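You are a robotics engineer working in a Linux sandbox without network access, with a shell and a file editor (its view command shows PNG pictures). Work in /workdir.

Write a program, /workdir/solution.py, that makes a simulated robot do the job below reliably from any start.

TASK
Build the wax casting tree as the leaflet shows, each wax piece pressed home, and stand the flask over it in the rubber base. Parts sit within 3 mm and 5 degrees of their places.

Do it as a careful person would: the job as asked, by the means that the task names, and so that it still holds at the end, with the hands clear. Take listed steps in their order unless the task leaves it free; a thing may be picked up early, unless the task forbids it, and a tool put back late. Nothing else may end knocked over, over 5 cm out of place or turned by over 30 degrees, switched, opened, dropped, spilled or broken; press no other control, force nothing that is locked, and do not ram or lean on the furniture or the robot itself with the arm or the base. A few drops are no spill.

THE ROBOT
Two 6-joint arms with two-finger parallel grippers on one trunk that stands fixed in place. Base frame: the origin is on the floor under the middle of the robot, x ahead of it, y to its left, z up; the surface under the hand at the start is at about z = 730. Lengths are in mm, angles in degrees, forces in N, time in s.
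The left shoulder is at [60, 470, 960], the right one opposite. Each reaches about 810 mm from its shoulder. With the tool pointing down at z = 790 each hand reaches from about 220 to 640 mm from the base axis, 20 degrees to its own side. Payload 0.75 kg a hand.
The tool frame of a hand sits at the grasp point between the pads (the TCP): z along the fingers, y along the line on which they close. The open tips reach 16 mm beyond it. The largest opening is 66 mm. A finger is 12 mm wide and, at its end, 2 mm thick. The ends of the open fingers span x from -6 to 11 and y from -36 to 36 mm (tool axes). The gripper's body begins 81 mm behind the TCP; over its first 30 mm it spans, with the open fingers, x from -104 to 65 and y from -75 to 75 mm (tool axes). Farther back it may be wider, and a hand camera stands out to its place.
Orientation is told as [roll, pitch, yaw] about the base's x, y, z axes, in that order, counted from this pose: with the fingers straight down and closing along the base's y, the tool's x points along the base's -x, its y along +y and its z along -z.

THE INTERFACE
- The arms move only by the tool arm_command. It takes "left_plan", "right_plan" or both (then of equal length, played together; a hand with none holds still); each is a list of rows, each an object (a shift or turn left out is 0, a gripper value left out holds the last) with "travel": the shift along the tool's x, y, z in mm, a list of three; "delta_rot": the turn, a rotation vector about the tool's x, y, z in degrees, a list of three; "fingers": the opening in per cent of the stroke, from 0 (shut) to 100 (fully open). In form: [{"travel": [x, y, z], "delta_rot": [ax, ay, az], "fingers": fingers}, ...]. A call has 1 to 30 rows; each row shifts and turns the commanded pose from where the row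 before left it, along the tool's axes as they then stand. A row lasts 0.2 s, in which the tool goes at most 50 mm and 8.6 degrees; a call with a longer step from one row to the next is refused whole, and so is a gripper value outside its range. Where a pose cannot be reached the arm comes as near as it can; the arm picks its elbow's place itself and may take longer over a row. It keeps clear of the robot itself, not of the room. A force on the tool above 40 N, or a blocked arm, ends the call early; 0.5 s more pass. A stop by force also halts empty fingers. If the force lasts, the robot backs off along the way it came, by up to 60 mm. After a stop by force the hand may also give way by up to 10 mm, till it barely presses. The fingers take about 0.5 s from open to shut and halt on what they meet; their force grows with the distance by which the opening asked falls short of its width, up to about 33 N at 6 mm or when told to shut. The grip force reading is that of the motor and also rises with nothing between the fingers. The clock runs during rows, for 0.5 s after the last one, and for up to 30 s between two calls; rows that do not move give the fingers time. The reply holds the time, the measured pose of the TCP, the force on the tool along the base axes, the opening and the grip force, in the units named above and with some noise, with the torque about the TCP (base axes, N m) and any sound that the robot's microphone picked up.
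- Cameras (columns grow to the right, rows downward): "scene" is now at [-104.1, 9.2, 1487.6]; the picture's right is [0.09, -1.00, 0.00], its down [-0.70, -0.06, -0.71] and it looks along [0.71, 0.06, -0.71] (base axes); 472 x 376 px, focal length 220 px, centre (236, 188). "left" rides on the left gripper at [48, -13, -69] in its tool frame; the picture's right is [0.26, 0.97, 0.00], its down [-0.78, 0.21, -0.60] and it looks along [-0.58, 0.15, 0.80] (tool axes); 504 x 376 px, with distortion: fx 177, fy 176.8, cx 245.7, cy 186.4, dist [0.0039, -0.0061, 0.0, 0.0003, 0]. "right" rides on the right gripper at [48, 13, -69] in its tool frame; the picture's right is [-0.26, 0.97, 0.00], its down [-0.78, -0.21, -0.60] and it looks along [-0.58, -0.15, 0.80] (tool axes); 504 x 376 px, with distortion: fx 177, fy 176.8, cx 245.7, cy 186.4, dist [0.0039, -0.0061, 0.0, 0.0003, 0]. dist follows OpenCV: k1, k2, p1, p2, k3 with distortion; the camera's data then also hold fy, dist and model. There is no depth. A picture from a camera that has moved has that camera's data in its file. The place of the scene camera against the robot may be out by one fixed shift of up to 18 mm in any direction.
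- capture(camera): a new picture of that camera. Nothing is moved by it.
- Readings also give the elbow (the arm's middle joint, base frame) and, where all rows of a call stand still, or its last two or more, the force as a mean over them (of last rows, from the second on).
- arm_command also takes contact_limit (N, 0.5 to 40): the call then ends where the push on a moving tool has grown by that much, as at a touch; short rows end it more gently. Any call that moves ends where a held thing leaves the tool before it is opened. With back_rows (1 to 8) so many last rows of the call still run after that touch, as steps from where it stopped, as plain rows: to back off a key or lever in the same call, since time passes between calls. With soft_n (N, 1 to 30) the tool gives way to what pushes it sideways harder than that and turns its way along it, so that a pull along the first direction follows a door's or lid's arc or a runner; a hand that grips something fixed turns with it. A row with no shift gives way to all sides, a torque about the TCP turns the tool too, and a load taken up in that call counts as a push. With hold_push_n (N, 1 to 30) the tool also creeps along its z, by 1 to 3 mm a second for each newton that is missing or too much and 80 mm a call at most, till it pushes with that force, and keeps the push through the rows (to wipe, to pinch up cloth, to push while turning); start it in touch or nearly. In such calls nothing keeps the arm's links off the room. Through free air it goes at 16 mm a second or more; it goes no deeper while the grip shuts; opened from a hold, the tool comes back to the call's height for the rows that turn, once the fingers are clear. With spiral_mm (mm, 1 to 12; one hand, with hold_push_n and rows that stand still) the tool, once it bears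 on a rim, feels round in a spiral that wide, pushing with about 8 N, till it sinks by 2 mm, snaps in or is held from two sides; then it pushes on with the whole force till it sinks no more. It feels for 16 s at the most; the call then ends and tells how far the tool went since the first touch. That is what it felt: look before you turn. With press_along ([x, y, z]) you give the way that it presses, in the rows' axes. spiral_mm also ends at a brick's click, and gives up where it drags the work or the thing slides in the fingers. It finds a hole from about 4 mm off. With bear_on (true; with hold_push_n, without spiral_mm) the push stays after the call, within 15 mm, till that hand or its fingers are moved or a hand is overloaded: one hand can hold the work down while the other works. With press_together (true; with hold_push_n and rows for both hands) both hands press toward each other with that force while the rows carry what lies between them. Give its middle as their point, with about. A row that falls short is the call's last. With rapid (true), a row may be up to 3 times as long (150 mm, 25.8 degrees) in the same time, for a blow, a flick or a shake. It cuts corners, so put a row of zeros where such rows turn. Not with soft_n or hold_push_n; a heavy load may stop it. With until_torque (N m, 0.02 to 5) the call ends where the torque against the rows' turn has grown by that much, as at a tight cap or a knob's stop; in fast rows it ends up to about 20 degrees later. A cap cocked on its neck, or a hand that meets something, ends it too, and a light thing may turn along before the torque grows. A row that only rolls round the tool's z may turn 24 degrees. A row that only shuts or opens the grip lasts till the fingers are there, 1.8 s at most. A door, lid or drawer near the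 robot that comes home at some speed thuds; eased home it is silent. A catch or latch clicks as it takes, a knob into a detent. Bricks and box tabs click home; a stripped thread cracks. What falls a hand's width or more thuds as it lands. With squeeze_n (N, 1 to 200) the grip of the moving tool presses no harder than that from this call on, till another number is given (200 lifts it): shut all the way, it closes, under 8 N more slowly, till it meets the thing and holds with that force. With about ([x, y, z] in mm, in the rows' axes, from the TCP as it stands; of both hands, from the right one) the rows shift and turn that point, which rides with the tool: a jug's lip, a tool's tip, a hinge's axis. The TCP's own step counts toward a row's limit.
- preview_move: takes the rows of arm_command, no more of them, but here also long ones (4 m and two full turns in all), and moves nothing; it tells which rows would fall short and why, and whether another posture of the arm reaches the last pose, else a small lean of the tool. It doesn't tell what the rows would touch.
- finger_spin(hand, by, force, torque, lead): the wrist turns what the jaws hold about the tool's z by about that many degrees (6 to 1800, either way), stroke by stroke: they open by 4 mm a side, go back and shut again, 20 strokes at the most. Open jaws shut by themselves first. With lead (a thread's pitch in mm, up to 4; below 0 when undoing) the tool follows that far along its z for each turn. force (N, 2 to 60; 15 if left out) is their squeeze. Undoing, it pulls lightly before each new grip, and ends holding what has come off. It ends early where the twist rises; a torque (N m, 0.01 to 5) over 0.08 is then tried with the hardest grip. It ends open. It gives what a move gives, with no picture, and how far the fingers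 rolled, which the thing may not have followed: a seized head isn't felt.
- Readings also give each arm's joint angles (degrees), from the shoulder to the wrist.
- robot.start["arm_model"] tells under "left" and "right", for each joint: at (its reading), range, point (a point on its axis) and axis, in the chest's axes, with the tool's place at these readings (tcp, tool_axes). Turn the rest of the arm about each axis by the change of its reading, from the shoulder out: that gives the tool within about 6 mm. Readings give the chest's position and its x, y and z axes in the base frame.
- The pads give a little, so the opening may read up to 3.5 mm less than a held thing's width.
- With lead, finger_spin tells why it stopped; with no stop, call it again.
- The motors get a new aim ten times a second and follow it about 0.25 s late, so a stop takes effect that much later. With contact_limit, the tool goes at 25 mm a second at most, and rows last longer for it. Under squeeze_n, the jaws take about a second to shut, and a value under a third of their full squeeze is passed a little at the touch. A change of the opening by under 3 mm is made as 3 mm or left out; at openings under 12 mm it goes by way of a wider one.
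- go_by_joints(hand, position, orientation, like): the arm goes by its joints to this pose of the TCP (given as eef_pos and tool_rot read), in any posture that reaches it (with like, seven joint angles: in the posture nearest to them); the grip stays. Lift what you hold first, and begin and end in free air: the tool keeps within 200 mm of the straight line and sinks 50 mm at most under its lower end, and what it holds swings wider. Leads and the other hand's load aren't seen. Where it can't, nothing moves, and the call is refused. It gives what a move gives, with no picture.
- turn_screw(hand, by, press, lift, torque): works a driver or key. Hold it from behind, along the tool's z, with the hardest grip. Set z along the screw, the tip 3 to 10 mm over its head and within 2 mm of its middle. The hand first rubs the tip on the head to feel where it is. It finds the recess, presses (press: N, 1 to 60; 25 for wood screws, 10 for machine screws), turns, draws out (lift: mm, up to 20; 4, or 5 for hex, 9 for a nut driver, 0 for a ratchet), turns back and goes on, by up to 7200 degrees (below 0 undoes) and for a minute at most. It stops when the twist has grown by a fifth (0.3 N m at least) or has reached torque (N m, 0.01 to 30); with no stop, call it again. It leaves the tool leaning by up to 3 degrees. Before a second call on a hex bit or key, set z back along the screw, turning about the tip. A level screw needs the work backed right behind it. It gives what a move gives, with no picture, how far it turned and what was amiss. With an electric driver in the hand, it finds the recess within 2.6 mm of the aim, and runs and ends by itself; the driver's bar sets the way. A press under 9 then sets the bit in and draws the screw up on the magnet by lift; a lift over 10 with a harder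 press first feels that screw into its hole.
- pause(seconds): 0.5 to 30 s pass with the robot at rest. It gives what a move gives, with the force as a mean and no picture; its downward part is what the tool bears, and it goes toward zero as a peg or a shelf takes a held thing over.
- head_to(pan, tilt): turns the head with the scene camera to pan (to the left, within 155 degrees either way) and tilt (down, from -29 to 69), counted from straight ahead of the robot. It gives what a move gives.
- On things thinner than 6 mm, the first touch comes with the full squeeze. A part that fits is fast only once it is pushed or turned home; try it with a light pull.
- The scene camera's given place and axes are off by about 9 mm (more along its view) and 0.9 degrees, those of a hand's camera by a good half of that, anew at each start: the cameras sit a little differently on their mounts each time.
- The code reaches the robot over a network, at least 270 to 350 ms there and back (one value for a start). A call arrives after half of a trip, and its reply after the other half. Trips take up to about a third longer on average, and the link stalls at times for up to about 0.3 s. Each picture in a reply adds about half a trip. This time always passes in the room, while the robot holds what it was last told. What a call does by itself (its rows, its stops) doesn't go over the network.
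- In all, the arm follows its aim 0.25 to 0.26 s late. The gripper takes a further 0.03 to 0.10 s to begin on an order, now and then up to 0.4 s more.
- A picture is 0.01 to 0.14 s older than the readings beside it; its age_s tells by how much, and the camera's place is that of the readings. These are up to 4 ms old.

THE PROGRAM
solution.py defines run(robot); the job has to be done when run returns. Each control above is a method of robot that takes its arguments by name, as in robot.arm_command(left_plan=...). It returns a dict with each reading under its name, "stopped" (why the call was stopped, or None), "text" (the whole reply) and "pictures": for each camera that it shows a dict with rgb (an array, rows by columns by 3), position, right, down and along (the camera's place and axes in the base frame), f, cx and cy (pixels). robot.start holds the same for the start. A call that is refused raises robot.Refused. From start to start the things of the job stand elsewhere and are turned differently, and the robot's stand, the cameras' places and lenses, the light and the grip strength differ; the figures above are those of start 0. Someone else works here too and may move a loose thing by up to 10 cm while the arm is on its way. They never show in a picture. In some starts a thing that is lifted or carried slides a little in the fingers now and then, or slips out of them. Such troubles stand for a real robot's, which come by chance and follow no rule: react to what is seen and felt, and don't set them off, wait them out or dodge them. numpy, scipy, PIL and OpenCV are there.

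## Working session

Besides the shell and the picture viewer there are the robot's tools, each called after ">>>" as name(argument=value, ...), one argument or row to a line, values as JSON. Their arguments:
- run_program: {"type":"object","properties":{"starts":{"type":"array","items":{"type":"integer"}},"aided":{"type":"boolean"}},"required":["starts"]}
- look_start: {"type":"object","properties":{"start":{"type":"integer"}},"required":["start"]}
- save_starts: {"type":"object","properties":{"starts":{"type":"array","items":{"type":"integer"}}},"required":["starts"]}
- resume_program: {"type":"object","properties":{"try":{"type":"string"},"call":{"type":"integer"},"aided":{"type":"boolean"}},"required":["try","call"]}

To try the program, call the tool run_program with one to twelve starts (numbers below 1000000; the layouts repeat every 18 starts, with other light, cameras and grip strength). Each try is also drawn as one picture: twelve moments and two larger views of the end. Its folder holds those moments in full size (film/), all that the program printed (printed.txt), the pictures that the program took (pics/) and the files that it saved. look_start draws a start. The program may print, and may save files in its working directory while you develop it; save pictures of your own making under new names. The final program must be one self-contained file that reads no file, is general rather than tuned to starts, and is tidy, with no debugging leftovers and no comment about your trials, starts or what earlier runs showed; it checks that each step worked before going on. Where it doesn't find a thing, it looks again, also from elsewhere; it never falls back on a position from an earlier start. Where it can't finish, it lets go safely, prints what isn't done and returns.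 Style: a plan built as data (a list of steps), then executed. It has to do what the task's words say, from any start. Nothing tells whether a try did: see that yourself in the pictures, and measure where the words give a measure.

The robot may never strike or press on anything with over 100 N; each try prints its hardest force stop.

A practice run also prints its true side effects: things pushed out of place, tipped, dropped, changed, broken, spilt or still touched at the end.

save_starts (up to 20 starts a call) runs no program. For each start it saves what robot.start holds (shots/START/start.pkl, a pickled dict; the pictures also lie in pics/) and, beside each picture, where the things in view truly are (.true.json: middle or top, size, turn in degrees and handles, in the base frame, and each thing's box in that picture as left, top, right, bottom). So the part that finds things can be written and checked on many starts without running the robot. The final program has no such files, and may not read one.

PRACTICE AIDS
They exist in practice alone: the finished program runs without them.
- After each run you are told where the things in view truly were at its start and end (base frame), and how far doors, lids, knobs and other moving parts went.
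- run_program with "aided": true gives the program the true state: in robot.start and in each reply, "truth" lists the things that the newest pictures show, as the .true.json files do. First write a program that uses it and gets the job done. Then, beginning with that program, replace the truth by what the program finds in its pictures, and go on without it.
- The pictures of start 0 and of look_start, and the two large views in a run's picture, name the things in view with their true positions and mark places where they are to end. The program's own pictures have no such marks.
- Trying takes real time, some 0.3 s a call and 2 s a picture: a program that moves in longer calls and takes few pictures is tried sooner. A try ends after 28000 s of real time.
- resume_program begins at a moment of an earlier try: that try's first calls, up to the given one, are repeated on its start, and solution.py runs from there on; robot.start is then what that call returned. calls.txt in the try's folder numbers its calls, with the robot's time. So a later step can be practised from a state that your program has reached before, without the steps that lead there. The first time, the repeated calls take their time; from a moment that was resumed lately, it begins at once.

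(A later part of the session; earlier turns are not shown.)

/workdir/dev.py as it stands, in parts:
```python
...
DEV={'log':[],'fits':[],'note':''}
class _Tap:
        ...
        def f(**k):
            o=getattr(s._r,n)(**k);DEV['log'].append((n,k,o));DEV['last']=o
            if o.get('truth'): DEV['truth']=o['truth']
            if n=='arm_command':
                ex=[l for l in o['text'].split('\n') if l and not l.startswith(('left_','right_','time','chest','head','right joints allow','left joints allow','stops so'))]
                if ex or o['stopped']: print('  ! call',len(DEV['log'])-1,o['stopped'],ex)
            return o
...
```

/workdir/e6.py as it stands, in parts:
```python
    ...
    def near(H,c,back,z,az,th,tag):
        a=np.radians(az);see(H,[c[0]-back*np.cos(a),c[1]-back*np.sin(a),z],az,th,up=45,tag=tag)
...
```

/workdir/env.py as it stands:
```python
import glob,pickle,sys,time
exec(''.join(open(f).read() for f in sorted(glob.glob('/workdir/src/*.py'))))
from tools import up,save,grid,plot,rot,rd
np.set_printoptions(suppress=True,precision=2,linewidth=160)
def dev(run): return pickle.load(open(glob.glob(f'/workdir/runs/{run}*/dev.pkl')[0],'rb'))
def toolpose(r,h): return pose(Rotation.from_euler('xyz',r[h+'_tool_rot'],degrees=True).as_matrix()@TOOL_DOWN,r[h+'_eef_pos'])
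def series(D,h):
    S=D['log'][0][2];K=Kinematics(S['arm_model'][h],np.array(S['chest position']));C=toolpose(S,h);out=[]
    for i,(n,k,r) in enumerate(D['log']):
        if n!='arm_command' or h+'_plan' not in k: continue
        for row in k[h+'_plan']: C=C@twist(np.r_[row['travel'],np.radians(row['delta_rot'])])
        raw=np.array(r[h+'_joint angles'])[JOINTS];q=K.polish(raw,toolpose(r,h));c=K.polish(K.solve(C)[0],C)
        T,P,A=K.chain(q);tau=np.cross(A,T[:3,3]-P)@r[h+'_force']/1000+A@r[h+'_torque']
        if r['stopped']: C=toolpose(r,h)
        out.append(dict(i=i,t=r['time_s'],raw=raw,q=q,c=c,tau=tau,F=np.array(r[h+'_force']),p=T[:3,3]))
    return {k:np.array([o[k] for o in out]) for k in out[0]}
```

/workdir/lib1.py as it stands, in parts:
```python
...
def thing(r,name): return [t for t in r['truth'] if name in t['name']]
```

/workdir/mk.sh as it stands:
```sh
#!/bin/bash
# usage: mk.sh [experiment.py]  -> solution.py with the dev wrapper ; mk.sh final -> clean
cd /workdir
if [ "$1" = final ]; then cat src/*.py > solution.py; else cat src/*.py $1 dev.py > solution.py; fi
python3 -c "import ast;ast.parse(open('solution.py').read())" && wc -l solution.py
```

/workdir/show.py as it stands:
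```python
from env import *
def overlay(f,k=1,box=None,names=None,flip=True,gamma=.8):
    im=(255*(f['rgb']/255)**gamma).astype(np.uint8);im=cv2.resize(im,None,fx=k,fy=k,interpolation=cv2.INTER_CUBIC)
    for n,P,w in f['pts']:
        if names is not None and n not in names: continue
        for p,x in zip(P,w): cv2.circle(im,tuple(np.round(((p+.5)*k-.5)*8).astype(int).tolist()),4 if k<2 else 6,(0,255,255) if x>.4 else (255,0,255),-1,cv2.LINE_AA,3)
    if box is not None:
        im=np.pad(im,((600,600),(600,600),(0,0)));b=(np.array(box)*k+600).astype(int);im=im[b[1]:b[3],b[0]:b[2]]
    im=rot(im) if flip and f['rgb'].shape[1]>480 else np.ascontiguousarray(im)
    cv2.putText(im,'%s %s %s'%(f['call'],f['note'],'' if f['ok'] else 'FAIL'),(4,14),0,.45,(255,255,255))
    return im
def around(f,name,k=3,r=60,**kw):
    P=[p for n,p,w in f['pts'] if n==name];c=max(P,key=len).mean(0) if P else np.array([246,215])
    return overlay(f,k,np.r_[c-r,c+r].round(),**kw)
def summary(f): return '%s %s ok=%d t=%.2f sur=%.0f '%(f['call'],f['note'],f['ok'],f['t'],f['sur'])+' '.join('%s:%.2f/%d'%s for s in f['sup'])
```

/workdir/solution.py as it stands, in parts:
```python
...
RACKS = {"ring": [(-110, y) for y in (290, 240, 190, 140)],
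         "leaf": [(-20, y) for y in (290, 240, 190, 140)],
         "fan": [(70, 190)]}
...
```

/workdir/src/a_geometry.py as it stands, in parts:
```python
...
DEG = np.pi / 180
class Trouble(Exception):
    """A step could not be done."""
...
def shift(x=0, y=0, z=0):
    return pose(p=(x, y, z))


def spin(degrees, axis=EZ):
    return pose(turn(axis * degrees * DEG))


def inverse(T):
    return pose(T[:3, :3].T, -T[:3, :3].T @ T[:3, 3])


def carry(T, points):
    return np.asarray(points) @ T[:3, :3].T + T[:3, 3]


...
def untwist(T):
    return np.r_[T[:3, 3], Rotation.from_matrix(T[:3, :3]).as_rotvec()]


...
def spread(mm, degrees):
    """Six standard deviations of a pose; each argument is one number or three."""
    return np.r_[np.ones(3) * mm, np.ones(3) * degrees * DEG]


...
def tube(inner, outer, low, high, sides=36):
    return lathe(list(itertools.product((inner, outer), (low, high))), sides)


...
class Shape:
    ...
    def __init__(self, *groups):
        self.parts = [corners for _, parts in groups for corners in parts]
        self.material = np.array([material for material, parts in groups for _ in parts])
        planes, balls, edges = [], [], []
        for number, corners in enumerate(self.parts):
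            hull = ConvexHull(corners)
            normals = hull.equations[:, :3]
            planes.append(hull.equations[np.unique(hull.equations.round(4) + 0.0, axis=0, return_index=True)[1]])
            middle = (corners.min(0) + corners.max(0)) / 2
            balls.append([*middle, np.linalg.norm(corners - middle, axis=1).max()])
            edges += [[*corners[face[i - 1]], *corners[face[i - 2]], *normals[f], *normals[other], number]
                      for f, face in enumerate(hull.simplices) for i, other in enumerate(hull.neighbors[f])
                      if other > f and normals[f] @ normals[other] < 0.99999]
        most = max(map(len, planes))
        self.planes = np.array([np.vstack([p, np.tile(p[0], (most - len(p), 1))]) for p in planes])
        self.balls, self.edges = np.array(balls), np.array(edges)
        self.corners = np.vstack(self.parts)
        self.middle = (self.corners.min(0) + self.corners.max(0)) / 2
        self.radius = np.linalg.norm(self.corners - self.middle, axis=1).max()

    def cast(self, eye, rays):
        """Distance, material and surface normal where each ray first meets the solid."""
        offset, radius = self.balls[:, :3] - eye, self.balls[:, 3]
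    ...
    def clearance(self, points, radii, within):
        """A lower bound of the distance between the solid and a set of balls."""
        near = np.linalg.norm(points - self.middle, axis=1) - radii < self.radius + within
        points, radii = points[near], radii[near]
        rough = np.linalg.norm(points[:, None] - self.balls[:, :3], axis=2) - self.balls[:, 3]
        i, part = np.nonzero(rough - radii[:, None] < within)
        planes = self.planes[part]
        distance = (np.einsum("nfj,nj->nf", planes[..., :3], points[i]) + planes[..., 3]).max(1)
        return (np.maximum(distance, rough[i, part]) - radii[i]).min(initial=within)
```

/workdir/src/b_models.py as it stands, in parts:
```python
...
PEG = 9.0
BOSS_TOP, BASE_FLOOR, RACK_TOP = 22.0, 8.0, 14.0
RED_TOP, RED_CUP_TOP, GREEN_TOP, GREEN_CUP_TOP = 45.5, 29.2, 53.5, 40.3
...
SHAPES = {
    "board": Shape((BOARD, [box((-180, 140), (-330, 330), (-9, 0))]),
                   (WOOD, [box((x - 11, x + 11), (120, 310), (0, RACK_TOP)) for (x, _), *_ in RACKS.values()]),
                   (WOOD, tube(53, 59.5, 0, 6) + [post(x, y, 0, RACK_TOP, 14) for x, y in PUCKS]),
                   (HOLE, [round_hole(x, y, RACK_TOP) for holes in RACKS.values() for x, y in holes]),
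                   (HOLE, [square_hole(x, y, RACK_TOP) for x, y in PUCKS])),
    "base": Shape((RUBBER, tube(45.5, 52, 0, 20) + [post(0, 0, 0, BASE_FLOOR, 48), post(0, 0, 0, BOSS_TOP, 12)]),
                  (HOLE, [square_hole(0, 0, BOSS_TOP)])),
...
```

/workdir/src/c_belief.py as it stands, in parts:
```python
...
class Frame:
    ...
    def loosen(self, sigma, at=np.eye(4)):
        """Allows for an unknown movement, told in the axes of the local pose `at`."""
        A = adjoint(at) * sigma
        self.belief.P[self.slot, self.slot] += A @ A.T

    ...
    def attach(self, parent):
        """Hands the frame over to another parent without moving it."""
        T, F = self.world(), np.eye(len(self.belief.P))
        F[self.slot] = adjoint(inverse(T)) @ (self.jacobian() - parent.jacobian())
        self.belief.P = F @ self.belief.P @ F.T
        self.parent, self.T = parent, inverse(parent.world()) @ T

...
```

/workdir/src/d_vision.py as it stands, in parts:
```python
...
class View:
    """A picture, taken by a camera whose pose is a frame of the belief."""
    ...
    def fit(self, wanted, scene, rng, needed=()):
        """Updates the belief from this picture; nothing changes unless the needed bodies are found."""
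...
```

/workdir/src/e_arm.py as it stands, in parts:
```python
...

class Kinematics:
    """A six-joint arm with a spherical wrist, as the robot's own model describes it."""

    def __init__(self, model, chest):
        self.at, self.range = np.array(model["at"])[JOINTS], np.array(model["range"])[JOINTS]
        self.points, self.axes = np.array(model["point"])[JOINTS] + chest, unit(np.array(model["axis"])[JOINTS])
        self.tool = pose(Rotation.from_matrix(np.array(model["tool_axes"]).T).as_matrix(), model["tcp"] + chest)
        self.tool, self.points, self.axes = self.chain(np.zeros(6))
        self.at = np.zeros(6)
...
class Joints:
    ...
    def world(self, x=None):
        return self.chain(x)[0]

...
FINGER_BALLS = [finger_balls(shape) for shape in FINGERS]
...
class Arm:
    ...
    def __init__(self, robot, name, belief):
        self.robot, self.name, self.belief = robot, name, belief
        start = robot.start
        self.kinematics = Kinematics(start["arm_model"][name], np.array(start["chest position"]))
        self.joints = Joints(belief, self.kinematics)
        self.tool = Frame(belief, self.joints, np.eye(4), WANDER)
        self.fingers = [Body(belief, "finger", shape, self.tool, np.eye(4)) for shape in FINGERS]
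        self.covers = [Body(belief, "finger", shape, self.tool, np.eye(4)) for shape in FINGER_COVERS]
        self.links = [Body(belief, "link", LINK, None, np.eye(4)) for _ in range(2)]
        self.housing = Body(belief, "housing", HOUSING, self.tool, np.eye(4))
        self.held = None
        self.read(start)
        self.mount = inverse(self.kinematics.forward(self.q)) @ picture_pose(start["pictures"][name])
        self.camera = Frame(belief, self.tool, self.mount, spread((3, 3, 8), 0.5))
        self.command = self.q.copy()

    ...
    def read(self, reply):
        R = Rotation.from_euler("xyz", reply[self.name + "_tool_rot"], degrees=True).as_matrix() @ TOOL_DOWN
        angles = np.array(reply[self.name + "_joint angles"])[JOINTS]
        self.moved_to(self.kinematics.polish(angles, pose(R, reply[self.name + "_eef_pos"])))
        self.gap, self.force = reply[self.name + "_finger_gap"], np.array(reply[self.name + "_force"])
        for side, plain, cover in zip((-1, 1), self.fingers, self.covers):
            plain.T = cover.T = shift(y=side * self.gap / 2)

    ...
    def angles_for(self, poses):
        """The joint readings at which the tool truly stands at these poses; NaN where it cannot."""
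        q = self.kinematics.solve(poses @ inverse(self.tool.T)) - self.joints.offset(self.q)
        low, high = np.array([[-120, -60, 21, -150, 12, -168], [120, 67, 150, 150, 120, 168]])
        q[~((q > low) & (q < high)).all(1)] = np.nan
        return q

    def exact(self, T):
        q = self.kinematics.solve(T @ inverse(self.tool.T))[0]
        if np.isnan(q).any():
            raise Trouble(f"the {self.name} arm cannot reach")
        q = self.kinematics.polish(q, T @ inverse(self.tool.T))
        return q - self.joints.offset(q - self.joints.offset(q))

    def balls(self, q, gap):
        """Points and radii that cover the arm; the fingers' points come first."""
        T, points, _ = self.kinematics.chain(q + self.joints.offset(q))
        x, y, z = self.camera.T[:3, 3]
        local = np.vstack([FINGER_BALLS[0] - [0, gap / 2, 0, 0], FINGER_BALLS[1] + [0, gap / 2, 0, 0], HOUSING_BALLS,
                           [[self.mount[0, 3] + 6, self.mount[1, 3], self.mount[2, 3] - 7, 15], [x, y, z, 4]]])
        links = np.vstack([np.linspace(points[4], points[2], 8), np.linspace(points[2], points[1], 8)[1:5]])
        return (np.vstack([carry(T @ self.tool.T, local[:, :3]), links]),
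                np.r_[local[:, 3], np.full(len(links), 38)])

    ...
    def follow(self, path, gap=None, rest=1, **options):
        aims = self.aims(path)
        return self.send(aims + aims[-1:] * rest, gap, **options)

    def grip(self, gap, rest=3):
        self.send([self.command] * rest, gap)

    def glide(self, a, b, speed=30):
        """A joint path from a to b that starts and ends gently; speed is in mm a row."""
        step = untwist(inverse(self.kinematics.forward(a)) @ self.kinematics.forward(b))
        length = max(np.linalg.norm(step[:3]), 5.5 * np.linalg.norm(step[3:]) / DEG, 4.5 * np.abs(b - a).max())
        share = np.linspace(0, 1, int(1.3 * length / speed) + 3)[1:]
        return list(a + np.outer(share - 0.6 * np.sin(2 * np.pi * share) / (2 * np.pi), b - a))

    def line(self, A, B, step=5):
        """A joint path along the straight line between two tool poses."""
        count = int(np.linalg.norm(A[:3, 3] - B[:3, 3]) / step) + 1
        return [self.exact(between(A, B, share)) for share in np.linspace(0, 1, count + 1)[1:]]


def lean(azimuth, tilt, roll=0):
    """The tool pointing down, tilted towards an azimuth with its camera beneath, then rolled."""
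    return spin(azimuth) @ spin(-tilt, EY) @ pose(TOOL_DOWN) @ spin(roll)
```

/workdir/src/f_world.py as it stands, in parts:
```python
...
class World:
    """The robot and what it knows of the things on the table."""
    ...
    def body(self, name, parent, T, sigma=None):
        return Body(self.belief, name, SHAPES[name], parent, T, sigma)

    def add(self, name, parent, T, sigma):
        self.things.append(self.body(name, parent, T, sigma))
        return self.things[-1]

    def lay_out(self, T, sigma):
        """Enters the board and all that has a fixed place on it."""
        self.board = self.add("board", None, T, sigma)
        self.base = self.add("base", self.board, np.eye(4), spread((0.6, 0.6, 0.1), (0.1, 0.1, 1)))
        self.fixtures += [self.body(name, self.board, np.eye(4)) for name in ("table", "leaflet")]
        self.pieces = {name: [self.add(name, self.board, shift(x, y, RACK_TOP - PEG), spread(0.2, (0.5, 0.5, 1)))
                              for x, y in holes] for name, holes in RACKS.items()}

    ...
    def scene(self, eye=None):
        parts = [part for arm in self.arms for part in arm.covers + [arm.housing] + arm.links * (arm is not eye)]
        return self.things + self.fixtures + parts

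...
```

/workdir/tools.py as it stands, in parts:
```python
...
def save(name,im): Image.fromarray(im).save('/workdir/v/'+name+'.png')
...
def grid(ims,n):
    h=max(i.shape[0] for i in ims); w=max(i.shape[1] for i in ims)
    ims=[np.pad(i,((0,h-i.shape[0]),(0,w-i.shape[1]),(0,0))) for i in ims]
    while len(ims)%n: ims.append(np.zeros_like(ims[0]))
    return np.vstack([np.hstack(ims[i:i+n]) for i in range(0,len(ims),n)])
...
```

View /workdir/v/a.png

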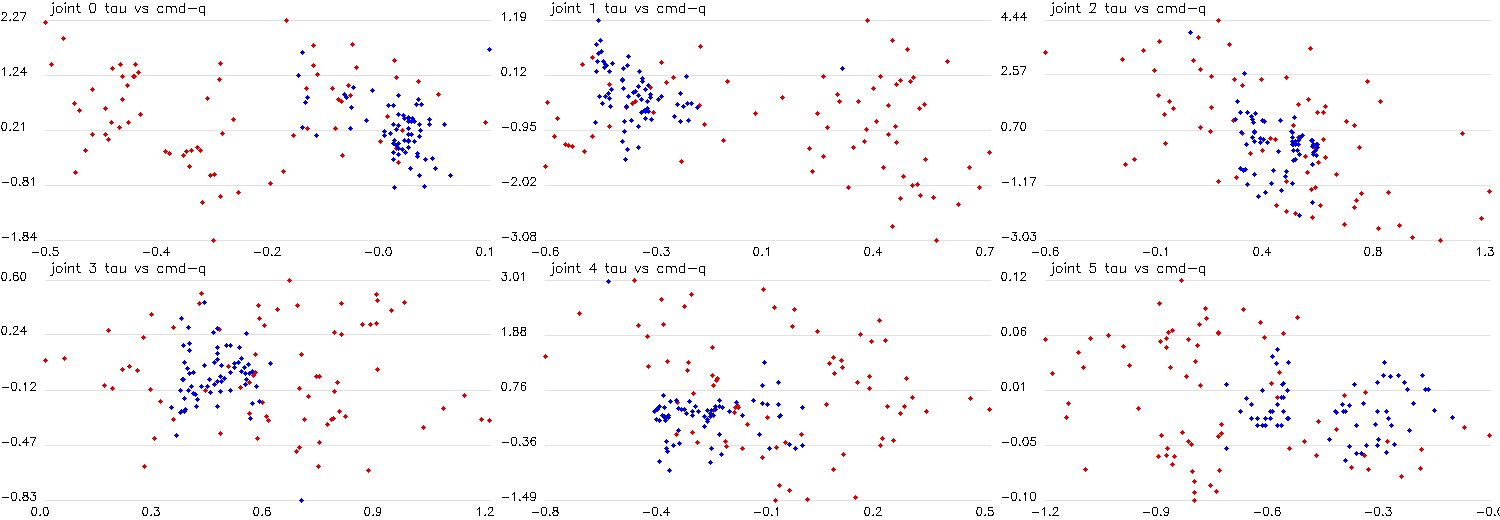

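```bash
cd /workdir; python3 - <<'E'
import re
p='src/b_models.py';s=open(p).read()
s=s.replace("BOSS_TOP, BASE_FLOOR, RACK_TOP = 22.0, 8.0, 14.0","BOSS_TOP, BASE_FLOOR, RACK_TOP = 22.0, 10.0, 14.0")
s=s.replace("tube(53, 59.5, 0, 6)","tube(52.6, 59.9, 0, 6)").replace("tube(45.5, 52, 0, 20)","tube(45, 52, 0, 20)")
open(p,'w').write(s)
p='src/a_geometry.py';s=open(p).read()
s=s.replace("""        self.radius = np.linalg.norm(self.corners - self.middle, axis=1).max()
""","""        self.radius = np.linalg.norm(self.corners - self.middle, axis=1).max()
        cells = np.round(self.corners / (2 + self.radius / 12))
        self.probes = self.corners[np.unique(cells + 0.0, axis=0, return_index=True)[1]]
""")
s=s.replace("""        points, radii = points[near], radii[near]
""","""        if not near.any():
            return within
        points, radii = points[near], radii[near]
""")
open(p,'w').write(s)
E
cat > src/g_motion.py <<'E'
# -------------------------------------------------------------------------------------- motion

class Room:
    """The free space of an arm, at one opening and with its load, among all that stands still."""

    def __init__(self, world, arm, gap, load=None, spare=(), extra=()):
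        other = world.other(arm)
        if load is None and arm.held:
            load = arm.held.shape, arm.held.T
        bodies = [body for body in world.things + world.fixtures if body not in spare and body is not arm.held]
        self.solids = [(body.shape, inverse(body.world()), 0) for body in bodies]
        self.solids += [(body.shape, inverse(body.world()), 12) for body in other.parts]
        self.solids += [(shape, inverse(T), 0) for shape, T in extra]
        self.arm, self.gap, self.rng = arm, gap, world.rng
        self.load = np.zeros((0, 3)) if load is None else carry(load[1], load[0].probes)

    def at(self, q, within=15):
        if np.isnan(q).any():
            return -np.inf
        points, radii = self.arm.balls(q, self.gap, self.load)
        return min(shape.clearance(carry(T, points), radii + margin, within) for shape, T, margin in self.solids)

    def free(self, corners, need):
        """Whether a joint path keeps its distance; near its ends less room will do."""
        ends = [(q, self.at(q) - 0.5) for q in (corners[0], corners[-1])]
        for a, b in zip(corners, corners[1:]):
            count = int(np.abs(b - a).max() / 1.2) + 2
            for q in self.rng.permutation(np.linspace(a, b, count)):
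                least = min(need, *(room + 1.5 * np.abs(q - end).max() for end, room in ends))
                if self.at(q, need + 1) < least:
                    return False
        return True

    def route(self, start, goal):
        """The corners of a free joint path: straight, over the top, or by way of chance postures."""
        raised = np.array([0, -1.0, 0, 0, 0, 0])
        ways = [[]] + [[start + a * raised, goal + b * raised] for a, b in
                       [(3, 3), (8, 3), (3, 8), (8, 8), (14, 8), (8, 14), (14, 14), (22, 22), (30, 30)]]
        for _ in range(60):
            a, b = self.rng.uniform(2, 25, 2)
            middle = start + self.rng.random() * (goal - start) + self.rng.normal([0, -20, 10, 0, 0, 0], 18)
            middle[3:] = (start[3:] + goal[3:]) / 2
            if within_limits(middle):
                ways.append([start + a * raised, middle, goal + b * raised])
        for need in (14, 7):
            for way in ways:
                if self.free([start, *way, goal], need):
                    return [start, *way, goal]
        raise Trouble(f"no free way for the {self.arm.name} arm")


def travel(world, arm, goal, gap=None, speed=35):
    """Takes an arm to a posture round all obstacles; an empty hand goes to the given opening."""
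    for _ in range(3):
        corners = Room(world, arm, max(arm.gap, gap or 0)).route(arm.q, goal)
        path = [q for a, b in zip(corners, corners[1:]) for q in arm.glide(a, b, speed)]
        if arm.follow(path, gap):
            return
    raise Trouble(f"the {arm.name} arm is blocked")


E
python3 - <<'E'
p='/workdir/src/e_arm.py';s=open(p).read()
s=s.replace("""        low, high = np.array([[-120, -60, 21, -150, 12, -168], [120, 67, 150, 150, 120, 168]])
        q[~((q > low) & (q < high)).all(1)] = np.nan
""","""        q[~within_limits(q)] = np.nan
""")
s=s.replace('''class Kinematics:''','''def within_limits(q):
    return ((q > [-120, -60, 21, -150, 12, -168]) & (q < [120, 67, 150, 150, 120, 168])).all(-1)


class Kinematics:''')
s=s.replace('''    def balls(self, q, gap):
        """Points and radii that cover the arm; the fingers' points come first."""''','''    def balls(self, q, gap, load):
        """Points and radii that cover the arm and the points of its load."""''')
s=s.replace("""[x, y, z, 4]]])""","""[x, y, z, 4]],
                           np.c_[load, np.zeros(len(load))]])""")
s=s.replace("""        self.held = None
""","""        self.parts, self.held = self.covers + [self.housing] + self.links, None
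""")
open(p,'w').write(s)
p='/workdir/src/f_world.py';s=open(p).read()
s=s.replace("parts = [part for arm in self.arms for part in arm.covers + [arm.housing] + arm.links * (arm is not eye)]","parts = [part for arm in self.arms for part in arm.parts if arm is not eye or part not in arm.links]")
open(p,'w').write(s)
E
cat > xk.py <<'E'
# shared experiment helpers (development only)
import os
def tr(name,near=None):
    c=[t for t in DEV['truth'] if name in t['name']]
    if near is not None: c=sorted(c,key=lambda t:np.linalg.norm(np.array(t['centre'])-near))
    return c[0] if c else None
def setup(robot,base,red,green,flask):
    W=World(robot);W.lay_out(shift(*base,739),spread((2,2,1),(.1,.1,.5)))
    W.red,W.green=[W.add(n,W.board,shift(p[0],p[1],0)@spin(p[2]),spread((2,2,.1),(.3,.3,3))) for n,p in(('red',red),('green',green))]
    W.fixtures.append(W.body('flask',W.board,shift(*flask,0)))
    for a in W.arms:
        View(robot.start['pictures'][a.name],a.camera).fit(a.fingers,a.fingers,W.rng)
    return W
def err(arm,T): 
    E=arm.tool.world();return np.r_[E[:3,3]-T[:3,3],Rotation.from_matrix(E[:3,:3]@T[:3,:3].T).as_rotvec()/DEG]
def goline(arm,T,step=4,**k): return arm.follow(arm.line(arm.tool.world(),T,step),**k)
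def state(arm): return 'F%s gap %.1f grip %.1f'%(arm.force.round(0),arm.gap,arm.reply[arm.name+'_grasp_force'])
def look(W,a,note=''):
    DEV['note']=note;W.look(a);return DEV['fits'][-1]
def rel(a,b,off=np.eye(4)):
    x=untwist(inverse(b.world()@off)@a.world());x[3:]/=DEG;return x
E
cat > x2.py <<'E'
def run(robot):
    print(os.getcwd(),os.path.exists('/workdir/xk.py'),os.cpu_count())
    W=setup(robot,(470,-30),(-137,29,-168),(-19,-321,-56),(-6,-177));L,R=W.arms
    travel(W,R,R.exact(shift(330,-330,930)@lean(0,10)))
    ring=W.pieces['ring'][0]
    for T in (shift(400,200,880)@lean(-50,20),shift(380,270,830)@lean(-90,30)):
        travel(W,L,L.exact(T));look(W,L,'far')
    G=shift(0,0,32)@lean(-90,45)@shift(-3,0,-11)
    goal=lambda h=0:shift(z=h)@W.board.world()@shift(-110,290,5)@G
    travel(W,L,L.exact(goal(25)),gap=24);look(W,L,'hover');print(err(L,goal(25)))
    goline(L,goal());look(W,L,'at');print(err(L,goal()))
    goline(L,goal());look(W,L,'at2');print(err(L,goal()))
    L.grip(0,4);print(state(L));look(W,L,'shut');print(err(L,goal()),tr('ring',[360,260,762]))
    ring.attach(L.tool);L.held=ring;ring.loosen(spread(.5,1.5))
    goline(L,goal(25));print(state(L));look(W,L,'up');print(tr('ring',[360,260,787]),ring.middle,rel(ring,L.tool,inverse(G)))
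    travel(W,L,L.exact(shift(440,60,830)@lean(-90,45)));look(W,L,'mid');print(tr('ring',ring.middle),ring.middle,rel(ring,L.tool,inverse(G)))
    for az,d in((0,70),(-15,55)):
        travel(W,R,R.exact(shift(*(ring.position+[-d,0,25]))@lean(az,30)));f=look(W,R,'obs');print(rel(ring,L.tool,inverse(G)),f['sup'])
    print([round(f['t'],2) for f in DEV['fits']])
E
sed -i 's/cat src\/\*.py \$1 dev.py/cat src\/*.py xk.py $1 dev.py/' mk.sh; ./mk.sh x2.py
cat > t13.py <<'E'
from env import *
import os
exec(open('xk.py').read());DEV={}
from tools import load
class Fake: start=load(12)
W=setup(Fake(),(470,-30),(-137,29,-168),(-19,-321,-56),(-6,-177));L,R=W.arms
t=time.time();r=Room(W,R,66);print(r.route(R.q,R.exact(shift(330,-330,930)@lean(0,10))),time.time()-t)
G=shift(0,0,32)@lean(-90,45)@shift(-3,0,-11);T=W.board.world()@shift(-110,290,5)@G
t=time.time();r=Room(W,L,24);print(r.at(L.exact(T)),r.route(L.q,L.exact(shift(z=25)@T)),time.time()-t)
print({k:len(s.probes) for k,s in SHAPES.items()},len(FINGER_BALLS[0]))
E
export OMP_NUM_THREADS=1 OPENBLAS_NUM_THREADS=1; python3 t13.py
```

```text
1004 solution.py
[array([61.48, 23.17, 62.77,  0.06, 94.67, 61.33]), array([ 30.73,  -9.71, 127.32,  -6.28,  53.97,  34.  ])] 0.09695005416870117
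8.748772082106974 [array([29.84,  6.23, 84.89, -0.11, 89.68, 29.7 ]), array([  11.87,   21.59,  130.41,   73.58,   46.13, -140.46])] 0.23322391510009766
{'board': 43, 'base': 193, 'red': 94, 'green': 87, 'ring': 76, 'leaf': 28, 'fan': 27, 'flask': 72, 'table': 8, 'leaflet': 8, 'platform': 8} 180
```

>>> run_program(
  starts=[12],
  aided=true,
)

```text
start 12: the program ran to its end; ended at 37 s after 17 calls; force stops 0; side effects: wax ring0 is still touched; picture: runs/011_start12/film.png
truly, at the start (base frame, mm): steel casting flask middle [464.0, -207.0, 809.0], turned 14.0 degrees; red wax tier middle [333.0, -1.0, 762.0], turned -168.0 degrees; green wax tier middle [451.0, -351.0, 766.0], turned -56.0 degrees; beeswax ring middle [360.0, 260.0, 762.0], turned -90.0 degrees; beeswax ring middle [360.0, 210.0, 762.0], turned -90.0 degrees; beeswax ring middle [360.0, 160.0, 762.0], turned -90.0 degrees; beeswax ring middle [360.0, 110.0, 762.0], turned -90.0 degrees; beeswax leaf middle [450.0, 260.0, 765.0], turned -90.0 degrees; beeswax leaf middle [450.0, 210.0, 765.0], turned -90.0 degrees; beeswax leaf middle [450.0, 160.0, 765.0], turned -90.0 degrees; beeswax leaf middle [450.0, 110.0, 765.0], turned -90.0 degrees; rubber sprue base middle [470.0, -30.0, 750.0], turned -90.0 degrees; casting kit board middle [450.0, -30.0, 741.0], turned -90.0 degrees; striped cloth middle [465.0, 463.0, 757.0], its own corners [[564.0, 511.0, 748.0], [596.0, 466.0, 744.0], [375.0, 345.0, 730.0], [369.0, 514.0, 730.0]], 29% lying open
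truly, at the end (base frame, mm): steel casting flask middle [464.0, -207.0, 809.0], turned 14.0 degrees; red wax tier middle [333.0, -1.0, 762.0], turned -168.0 degrees; green wax tier middle [451.0, -351.0, 766.0], turned -56.0 degrees; beeswax ring middle [443.0, 54.0, 804.0], turned -90.0 degrees; beeswax leaf middle [450.0, 110.0, 765.0], turned -90.0 degrees; casting kit board middle [450.0, -30.0, 741.0], turned -90.0 degrees; rubber sprue base middle [470.0, -30.0, 750.0], turned -90.0 degrees; casting tree leaflet middle [728.0, -30.0, 863.0], turned -90.0 degrees; striped cloth middle [465.0, 463.0, 757.0], its own corners [[564.0, 511.0, 748.0], [596.0, 466.0, 744.0], [375.0, 345.0, 730.0], [369.0, 514.0, 730.0]], 29% lying open
/workdir/runs/011_start12 True 2
[ 0.94 -1.83  2.12 -0.41 -0.33 -0.04]
[ 1.31 -0.26  1.81 -0.27 -0.19  0.05]
[ 1.09 -1.65  1.24 -0.25 -0.32 -0.06]
F[1. 1. 5.] gap 6.7 grip 23.4
[ 0.36 -1.54  0.92 -0.19 -0.22 -0.12] {'name': 'beeswax ring', 'centre': [360.0, 260.0, 762.0], 'size': [22.0, 7.0, 36.0], 'yaw': -90.0, 'tilt': 2, 'foot_top_z': [744.0, 780.0]}
F[ 8. -3. -9.] gap 6.7 grip 22.5
{'name': 'beeswax ring', 'centre': [362.0, 260.0, 793.0], 'size': [22.0, 7.0, 36.0], 'yaw': -90.0, 'tilt': 1, 'foot_top_z': [775.0, 811.0]} [359.26 261.59 792.53] [-0.86  1.23 -1.42  1.39  2.56  1.27]
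{'name': 'beeswax ring', 'centre': [443.0, 54.0, 804.0], 'size': [22.0, 7.0, 36.0], 'yaw': -90.0, 'tilt': 2, 'foot_top_z': [786.0, 822.0]} [440.54  54.9  803.69] [-0.89  0.83 -1.48  1.28  3.36  1.89]
Traceback (most recent call last):
  File "solution.py", line 1002, in run
    try: _run(_Tap(robot))
         ~~~~^^^^^^^^^^^^^
  File "solution.py", line 972, in run
    travel(W,R,R.exact(shift(*(ring.position+[-d,0,25]))@lean(az,30)));f=look(W,R,'obs');print(rel(ring,L.tool,inverse(G)),f['sup'])
    ~~~~~~^^^^^^^^^^^^^^^^^^^^^^^^^^^^^^^^^^^^^^^^^^^^^^^^^^^^^^^^^^^^
  File "solution.py", line 927, in travel
    corners = Room(world, arm, max(arm.gap, gap or 0)).route(arm.q, goal)
  File "solution.py", line 921, in route
    raise Trouble(f"no free way for the {self.arm.name} arm")
<run_path>.Trouble: no free way for the right arm
```

```bash
cd /workdir; export OMP_NUM_THREADS=1 OPENBLAS_NUM_THREADS=1; cat > t14.py <<'E'
from show import *
D=dev(sys.argv[1]);F=D['fits']
for f in F: print(summary(f)[:200])
save('a',grid([overlay(F[i]) for i in (2,4,6)]+[overlay(F[i],4,(186,176,312,270)) for i in (7,8,9)],3))
E
python3 t14.py 011
```

```text
0  ok=1 t=0.11 sur=12 finger:0.93/61 finger:0.91/61
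0  ok=1 t=0.11 sur=5 finger:0.80/70 finger:0.96/74
3 far ok=1 t=0.78 sur=15 board:0.70/373 base:0.76/33 ring:0.60/113 ring:0.56/107 ring:0.65/92 leaf:0.86/71 leaf:0.80/69 leaf:0.87/61 leaf:0.93/58 fan:0.74/47 red:0.69/151
5 far ok=1 t=0.60 sur=17 board:0.73/410 base:0.91/73 ring:0.69/125 ring:0.69/93 ring:0.64/57 ring:0.87/63 leaf:0.82/80 leaf:0.71/42 leaf:0.79/46 leaf:0.52/56 fan:0.35/12 red:0.79/102
7 hover ok=1 t=0.45 sur=16 board:0.71/269 base:0.77/19 ring:0.55/127 ring:0.67/68 ring:0.71/67 ring:0.88/51 leaf:0.76/76 leaf:0.65/58 leaf:0.79/38 leaf:0.40/10 fan:0.57/60 red:0.78/31 green:0.36/10
9 at ok=1 t=0.40 sur=10 board:0.61/232 base:0.86/25 ring:0.64/119 ring:0.83/51 ring:0.73/66 ring:0.92/42 leaf:0.90/65 leaf:0.70/40 fan:0.60/20 red:0.73/34 green:0.35/9
11 at2 ok=1 t=0.47 sur=7 board:0.64/221 base:0.87/25 ring:0.72/115 ring:0.80/50 ring:0.69/63 ring:0.92/41 leaf:0.88/70 leaf:0.70/44 fan:0.66/25 red:0.72/34 green:0.49/9
13 shut ok=1 t=0.48 sur=5 board:0.67/195 ring:0.71/84 ring:0.62/29 ring:0.77/13 leaf:0.82/67 leaf:0.68/58 leaf:0.59/21 fan:0.63/28 green:0.40/9
15 up ok=1 t=0.49 sur=7 board:0.72/267 base:0.94/11 ring:0.84/71 ring:0.79/38 ring:0.62/19 leaf:0.77/75 leaf:0.68/59 leaf:0.76/48 leaf:0.62/26 fan:0.62/56 green:0.51/8
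17 mid ok=1 t=0.52 sur=11 board:0.69/219 base:0.79/88 ring:0.56/123 leaf:0.78/36 red:0.76/239
```

View /workdir/v/a.png

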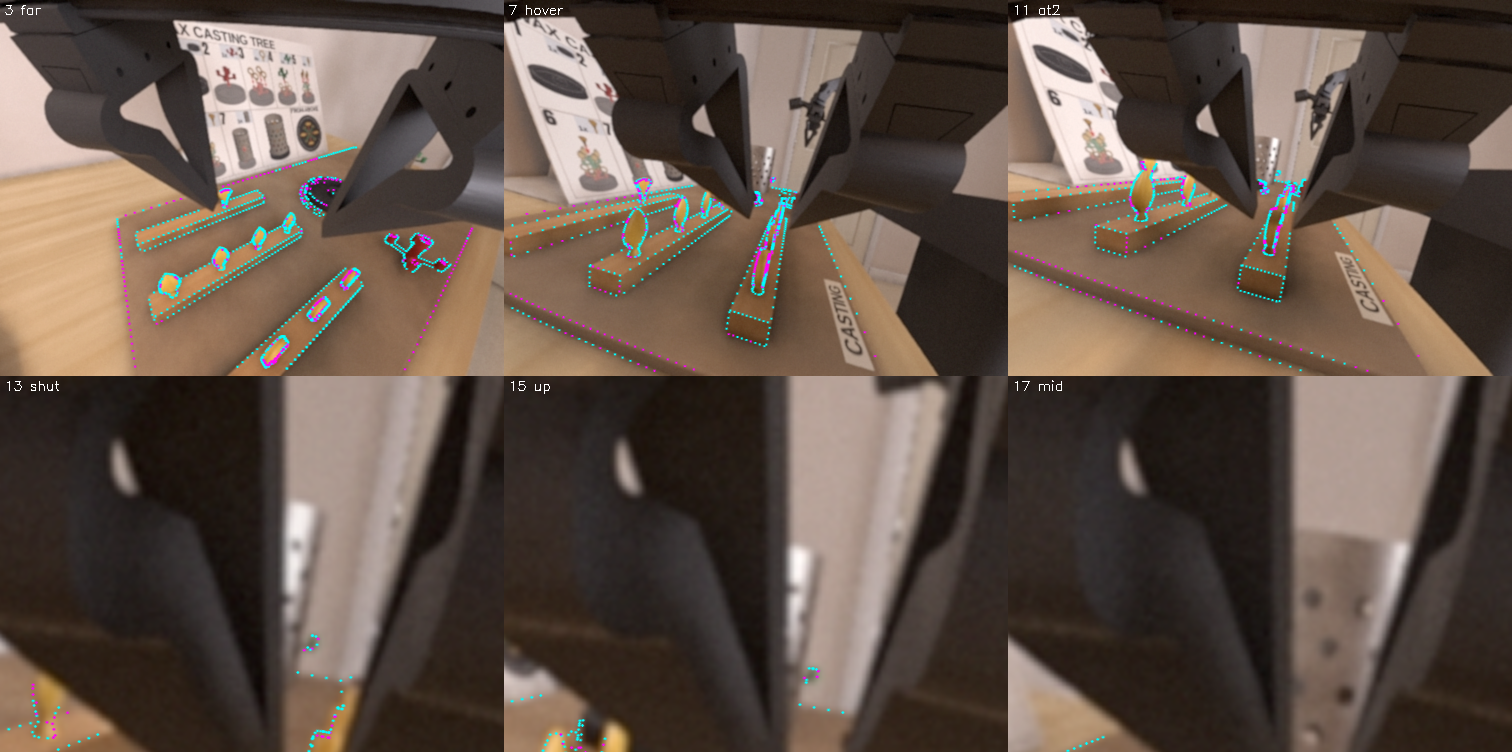

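```bash
cd /workdir; export OMP_NUM_THREADS=1 OPENBLAS_NUM_THREADS=1; python3 - <<'E'
from show import *
F=dev('011')['fits']
b=(212,88,296,188)
save('a',grid([overlay(F[i],5,b,names=n) for n in ([],None) for i in (6,7,8,9)],4))
E
```

```text
(no output)
```

View /workdir/v/a.png

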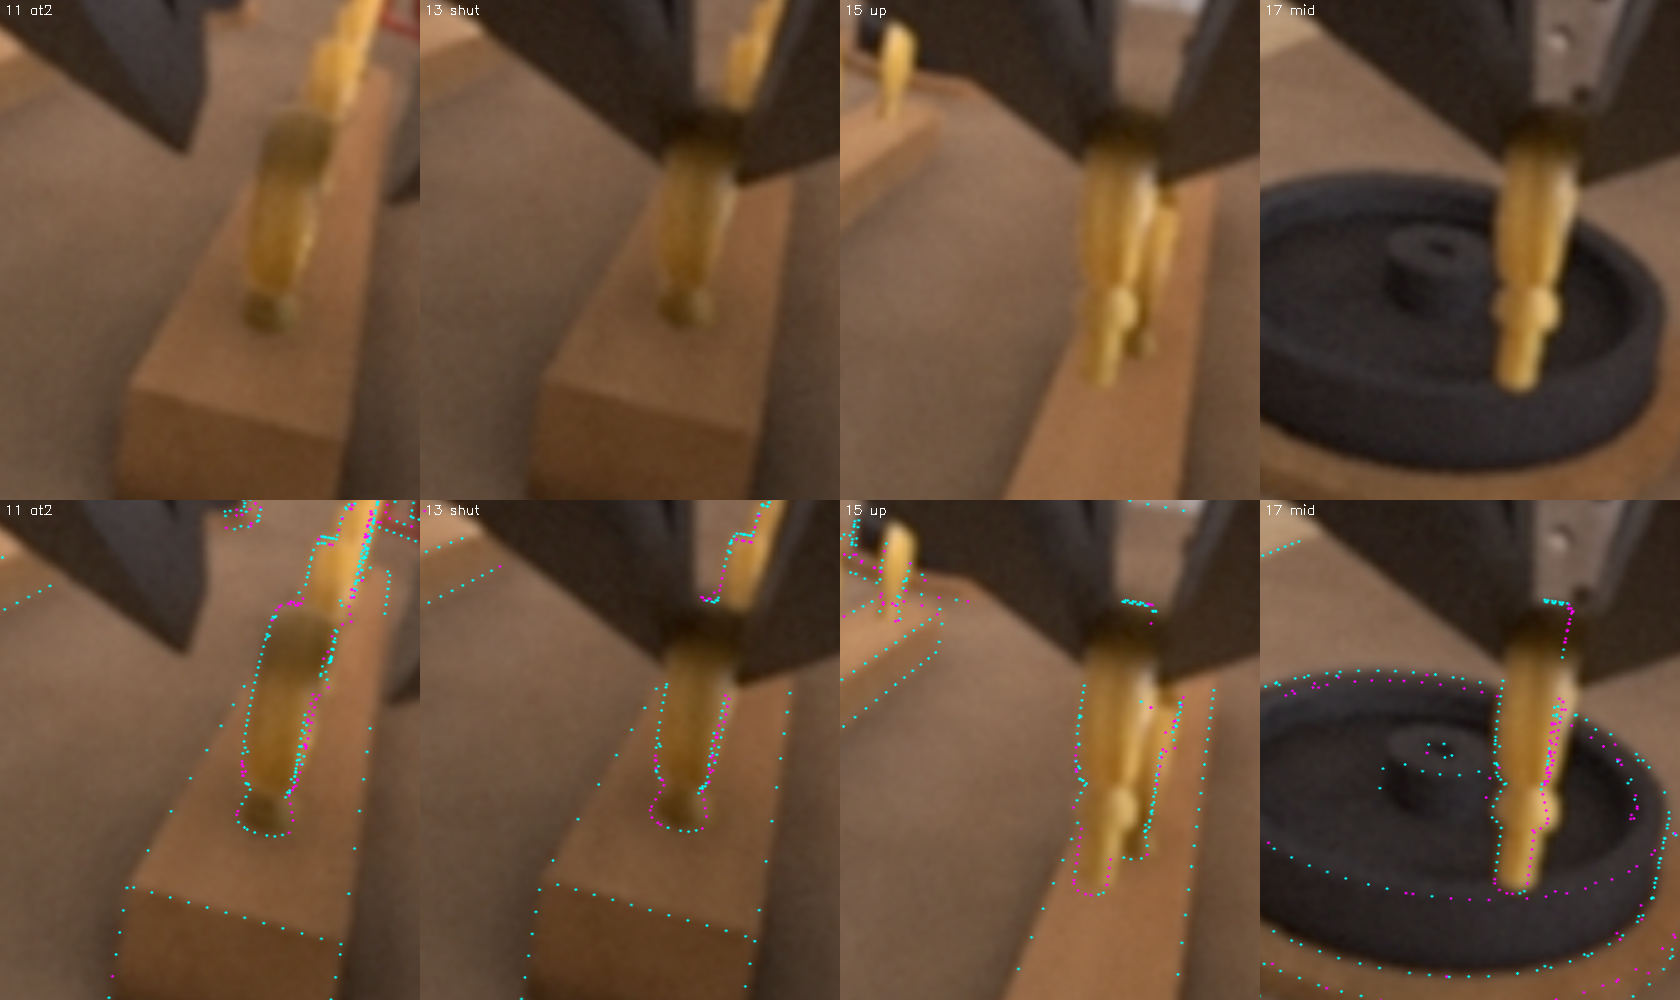

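```bash
cd /workdir; export OMP_NUM_THREADS=1 OPENBLAS_NUM_THREADS=1; cat >> xk.py <<'E'
def closeups(W,obs,thing,dirs,dist=65,at=None,need=6):
    "observer poses that put the thing at `dist` from the camera, seen from given (azimuth, elevation)"
    room=Room(W,obs,obs.gap);c=thing.middle if at is None else at;out=[]
    for az,el in dirs:
        best=None
        for d in (dist,dist+15,dist+30,dist+50,dist+80):
            eye=c+d*np.array([np.cos(az*DEG)*np.cos(el*DEG),np.sin(az*DEG)*np.cos(el*DEG),np.sin(el*DEG)])
            Ts=np.array([lean(a,t,r) for a in range(-180,180,15) for t in range(0,100,10) for r in(0,)])
            Ts[:,:3,3]=eye-Ts[:,:3,:3]@obs.camera.T[:3,3];Q=obs.angles_for(Ts)
            v=np.einsum('nji,j->ni',(Ts@obs.camera.T)[:,:3,:3],c-eye);u=v[:,:2]/v[:,2:]
            ok=(v[:,2]>0)&(abs(u[:,0])<1.0)&(u[:,1]>-.65)&(u[:,1]<-.1)&~np.isnan(Q[:,0])
            for i in sorted(np.flatnonzero(ok),key=lambda i:np.hypot(*u[i])):
                if room.at(Q[i])>need: best=Q[i];break
            if best is not None: break
        if best is not None: out.append((az,el,d,best))
    return out
E
cat > x3.py <<'E'
def run(robot):
    W=setup(robot,(470,-30),(-137,29,-168),(-19,-321,-56),(-6,-177));L,R=W.arms
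    travel(W,R,R.exact(shift(330,-330,930)@lean(0,10)))
    for T in (shift(400,200,880)@lean(-50,20),shift(380,270,830)@lean(-90,30)):
        travel(W,L,L.exact(T));look(W,L,'far')
    for name,h in(('ring',32),('leaf',33),('fan',34)):
        p=W.pieces[name][0];hole=shift(*RACKS[name][0],5)
        G=shift(0,0,h)@lean(-90,45)@shift(-3,0,-11)
        goal=lambda h=0:shift(z=h)@W.board.world()@hole@G
        travel(W,L,L.exact(goal(25)),gap=24);look(W,L,'hover')
        goline(L,goal());look(W,L,'at')
        L.grip(0,4);print(name,state(L));look(W,L,'shut')
        p.attach(L.tool);L.held=p;p.loosen(spread(.5,1.5))
        goline(L,goal(25));look(W,L,'up')
        travel(W,L,L.exact(shift(270,-20,900)@lean(-90,45)));look(W,L,'mid')
        for az,el,d,q in closeups(W,R,p,[(180,0),(180,25),(-150,10),(-120,10),(-90,10),(0,10),(-30,20)],55):
            try: travel(W,R,q)
            except Trouble as e: print(e);continue
            f=look(W,R,'%s %d %d %d'%(name,az,el,d))
        travel(W,R,R.exact(shift(330,-330,930)@lean(0,10)))
        goal=lambda h=0:shift(z=h)@W.board.world()@hole@inverse(p.T)
        travel(W,L,L.exact(goal(25)));look(W,L,'back')
        for h in(12,11,11):
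            goline(L,goal(h));look(W,L,'h');print(rel(p,W.board,hole))
        goline(L,goal(0));look(W,L,'in');print(rel(p,W.board,hole),state(L),tr(name,p.middle))
        L.grip(24);p.attach(W.board);L.held=None;p.loosen(spread(.5,1.5))
        goline(L,shift(z=25)@L.tool.world());look(W,L,'free');print(rel(p,W.board,hole),tr(name,p.middle))
E
./mk.sh x3.py
```

```text
1028 solution.py
```

>>> run_program(
  starts=[12],
  aided=true,
)

```text
start 12: the program ran to its end; ended at 358 s after 96 calls; force stops 0; side effects: none; picture: runs/012_start12/film.png
truly, at the start (base frame, mm): steel casting flask middle [464.0, -207.0, 809.0], turned 14.0 degrees; red wax tier middle [333.0, -1.0, 762.0], turned -168.0 degrees; green wax tier middle [451.0, -351.0, 766.0], turned -56.0 degrees; beeswax ring middle [360.0, 260.0, 762.0], turned -90.0 degrees; beeswax ring middle [360.0, 210.0, 762.0], turned -90.0 degrees; beeswax ring middle [360.0, 160.0, 762.0], turned -90.0 degrees; beeswax ring middle [360.0, 110.0, 762.0], turned -90.0 degrees; beeswax leaf middle [450.0, 260.0, 765.0], turned -90.0 degrees; beeswax leaf middle [450.0, 210.0, 765.0], turned -90.0 degrees; beeswax leaf middle [450.0, 160.0, 765.0], turned -90.0 degrees; beeswax leaf middle [450.0, 110.0, 765.0], turned -90.0 degrees; rubber sprue base middle [470.0, -30.0, 750.0], turned -90.0 degrees; casting kit board middle [450.0, -30.0, 741.0], turned -90.0 degrees; striped cloth middle [465.0, 463.0, 757.0], its own corners [[564.0, 511.0, 748.0], [596.0, 466.0, 744.0], [375.0, 345.0, 730.0], [369.0, 514.0, 730.0]], 29% lying open
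truly, at the end (base frame, mm): steel casting flask middle [464.0, -207.0, 809.0], turned 14.0 degrees; red wax tier middle [333.0, -1.0, 762.0], turned -168.0 degrees; green wax tier middle [451.0, -351.0, 766.0], turned -56.0 degrees; beeswax ring middle [360.0, 110.0, 762.0], turned -90.0 degrees; beeswax leaf middle [450.0, 160.0, 765.0], turned -90.0 degrees; beeswax leaf middle [450.0, 110.0, 765.0], turned -90.0 degrees; beeswax fan middle [540.0, 160.0, 764.0], turned -75.0 degrees; casting kit board middle [450.0, -30.0, 741.0], turned -90.0 degrees; rubber sprue base middle [470.0, -30.0, 750.0], turned -90.0 degrees; casting tree leaflet middle [728.0, -30.0, 863.0], turned -90.0 degrees; striped cloth middle [465.0, 463.0, 757.0], its own corners [[564.0, 511.0, 748.0], [596.0, 466.0, 744.0], [375.0, 345.0, 730.0], [369.0, 514.0, 730.0]], 29% lying open
ring F[-7.  1.  5.] gap 6.7 grip 23.5
no free way for the right arm
no free way for the right arm
no free way for the right arm
[ 1.53 -0.93 13.16 -0.13 -0.66  0.21]
[ 0.74 -1.46 12.19 -0.18 -0.36  0.12]
[ 1.24 -1.72 12.22 -0.23 -0.35  0.02]
[ 5.05 -3.04  7.68 -0.67 -0.79  1.01] F[-10.   1.  17.] gap 6.4 grip 23.4 {'name': 'beeswax ring', 'centre': [364.0, 260.0, 771.0], 'size': [22.0, 7.0, 36.0], 'yaw': -88.0, 'tilt': 1, 'foot_top_z': [753.0, 789.0]}
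[ 5.63 -3.26  7.36 -0.63 -0.8   1.09] {'name': 'beeswax ring', 'centre': [360.0, 210.0, 762.0], 'size': [22.0, 7.0, 36.0], 'yaw': -90.0, 'tilt': 0, 'foot_top_z': [744.0, 780.0]}
leaf F[-6.  3.  6.] gap 3.8 grip 23.3
no free way for the right arm
no free way for the right arm
no free way for the right arm
[-0.37 -1.   11.92 -0.03 -0.4  -0.28]
[-0.37 -0.67 11.43 -0.1   0.15  0.  ]
[ 1.77 -0.46 11.07 -0.01 -0.52 -0.2 ]
[ 4.12 -2.53  9.4  -0.99 -0.47  0.84] F[-13.   4.  18.] gap 3.8 grip 23.0 {'name': 'beeswax leaf', 'centre': [454.0, 259.0, 774.0], 'size': [17.0, 7.0, 42.0], 'yaw': -91.0, 'tilt': 2, 'foot_top_z': [753.0, 795.0]}
[ 4.09 -0.33  0.42 -0.09 -0.56  0.65] {'name': 'beeswax leaf', 'centre': [475.0, 249.0, 742.0], 'size': [17.0, 7.0, 42.0], 'yaw': -152.0, 'tilt': 93, 'foot_top_z': [736.0, 748.0]}
fan F[-7.  3.  4.] gap 3.8 grip 22.9
no free way for the right arm
no free way for the right arm
no free way for the right arm
[ 0.43  0.64  9.39 -0.11  0.09  0.39]
[ 0.29  0.34 11.68  0.02 -0.12  0.1 ]
[ 0.03 -0.14 10.99 -0.16 -0.03  0.15]
[ 1.35 -2.74  8.77 -0.89  0.1   0.36] F[-16.   9.  13.] gap 3.8 grip 23.0 {'name': 'beeswax fan', 'centre': [542.0, 156.0, 772.0], 'size': [22.0, 7.0, 40.0], 'yaw': -90.0, 'tilt': 9, 'foot_top_z': [751.0, 794.0]}
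[ 1.48 -2.49  0.94 -2.3  -1.24  1.16] {'name': 'beeswax fan', 'centre': [540.0, 160.0, 764.0], 'size': [22.0, 7.0, 40.0], 'yaw': -75.0, 'tilt': 0, 'foot_top_z': [744.0, 784.0]}
```

```bash
cd /workdir; export OMP_NUM_THREADS=1 OPENBLAS_NUM_THREADS=1; python3 - <<'E'
from show import *
F=dev('012')['fits']
ims=[]
for f in F:
    n=f['note'].split()
    if len(n)==4:
        T=[T for m,T in f['poses'] if m==n[0]][0];c=carry(inverse(f['cam'])@T,[0,0,20]);u=c[:2]/c[2]*177+[246,186];r=int(177*24/c[2])
        im=overlay(f,4,np.r_[u-r,u+r].round(),names=[]);ims.append(cv2.resize(im,(440,440),interpolation=cv2.INTER_AREA));print(f['note'],c)
save('a',grid(ims,4))
E
```

```text
ring -150 10 135 [ 28.04 -17.61 127.36]
ring -90 10 135 [ 24.01 -26.68 129.54]
leaf -150 10 135 [ 12.05 -20.88 132.49]
leaf -120 10 135 [-23.04 -36.85 129.06]
leaf -90 10 135 [ 14.73 -22.8  132.29]
fan -150 10 135 [ 16.14 -21.14 134.29]
fan -120 10 135 [-21.72 -33.15 132.76]
fan -90 10 135 [ 15.86 -19.73 135.85]
```

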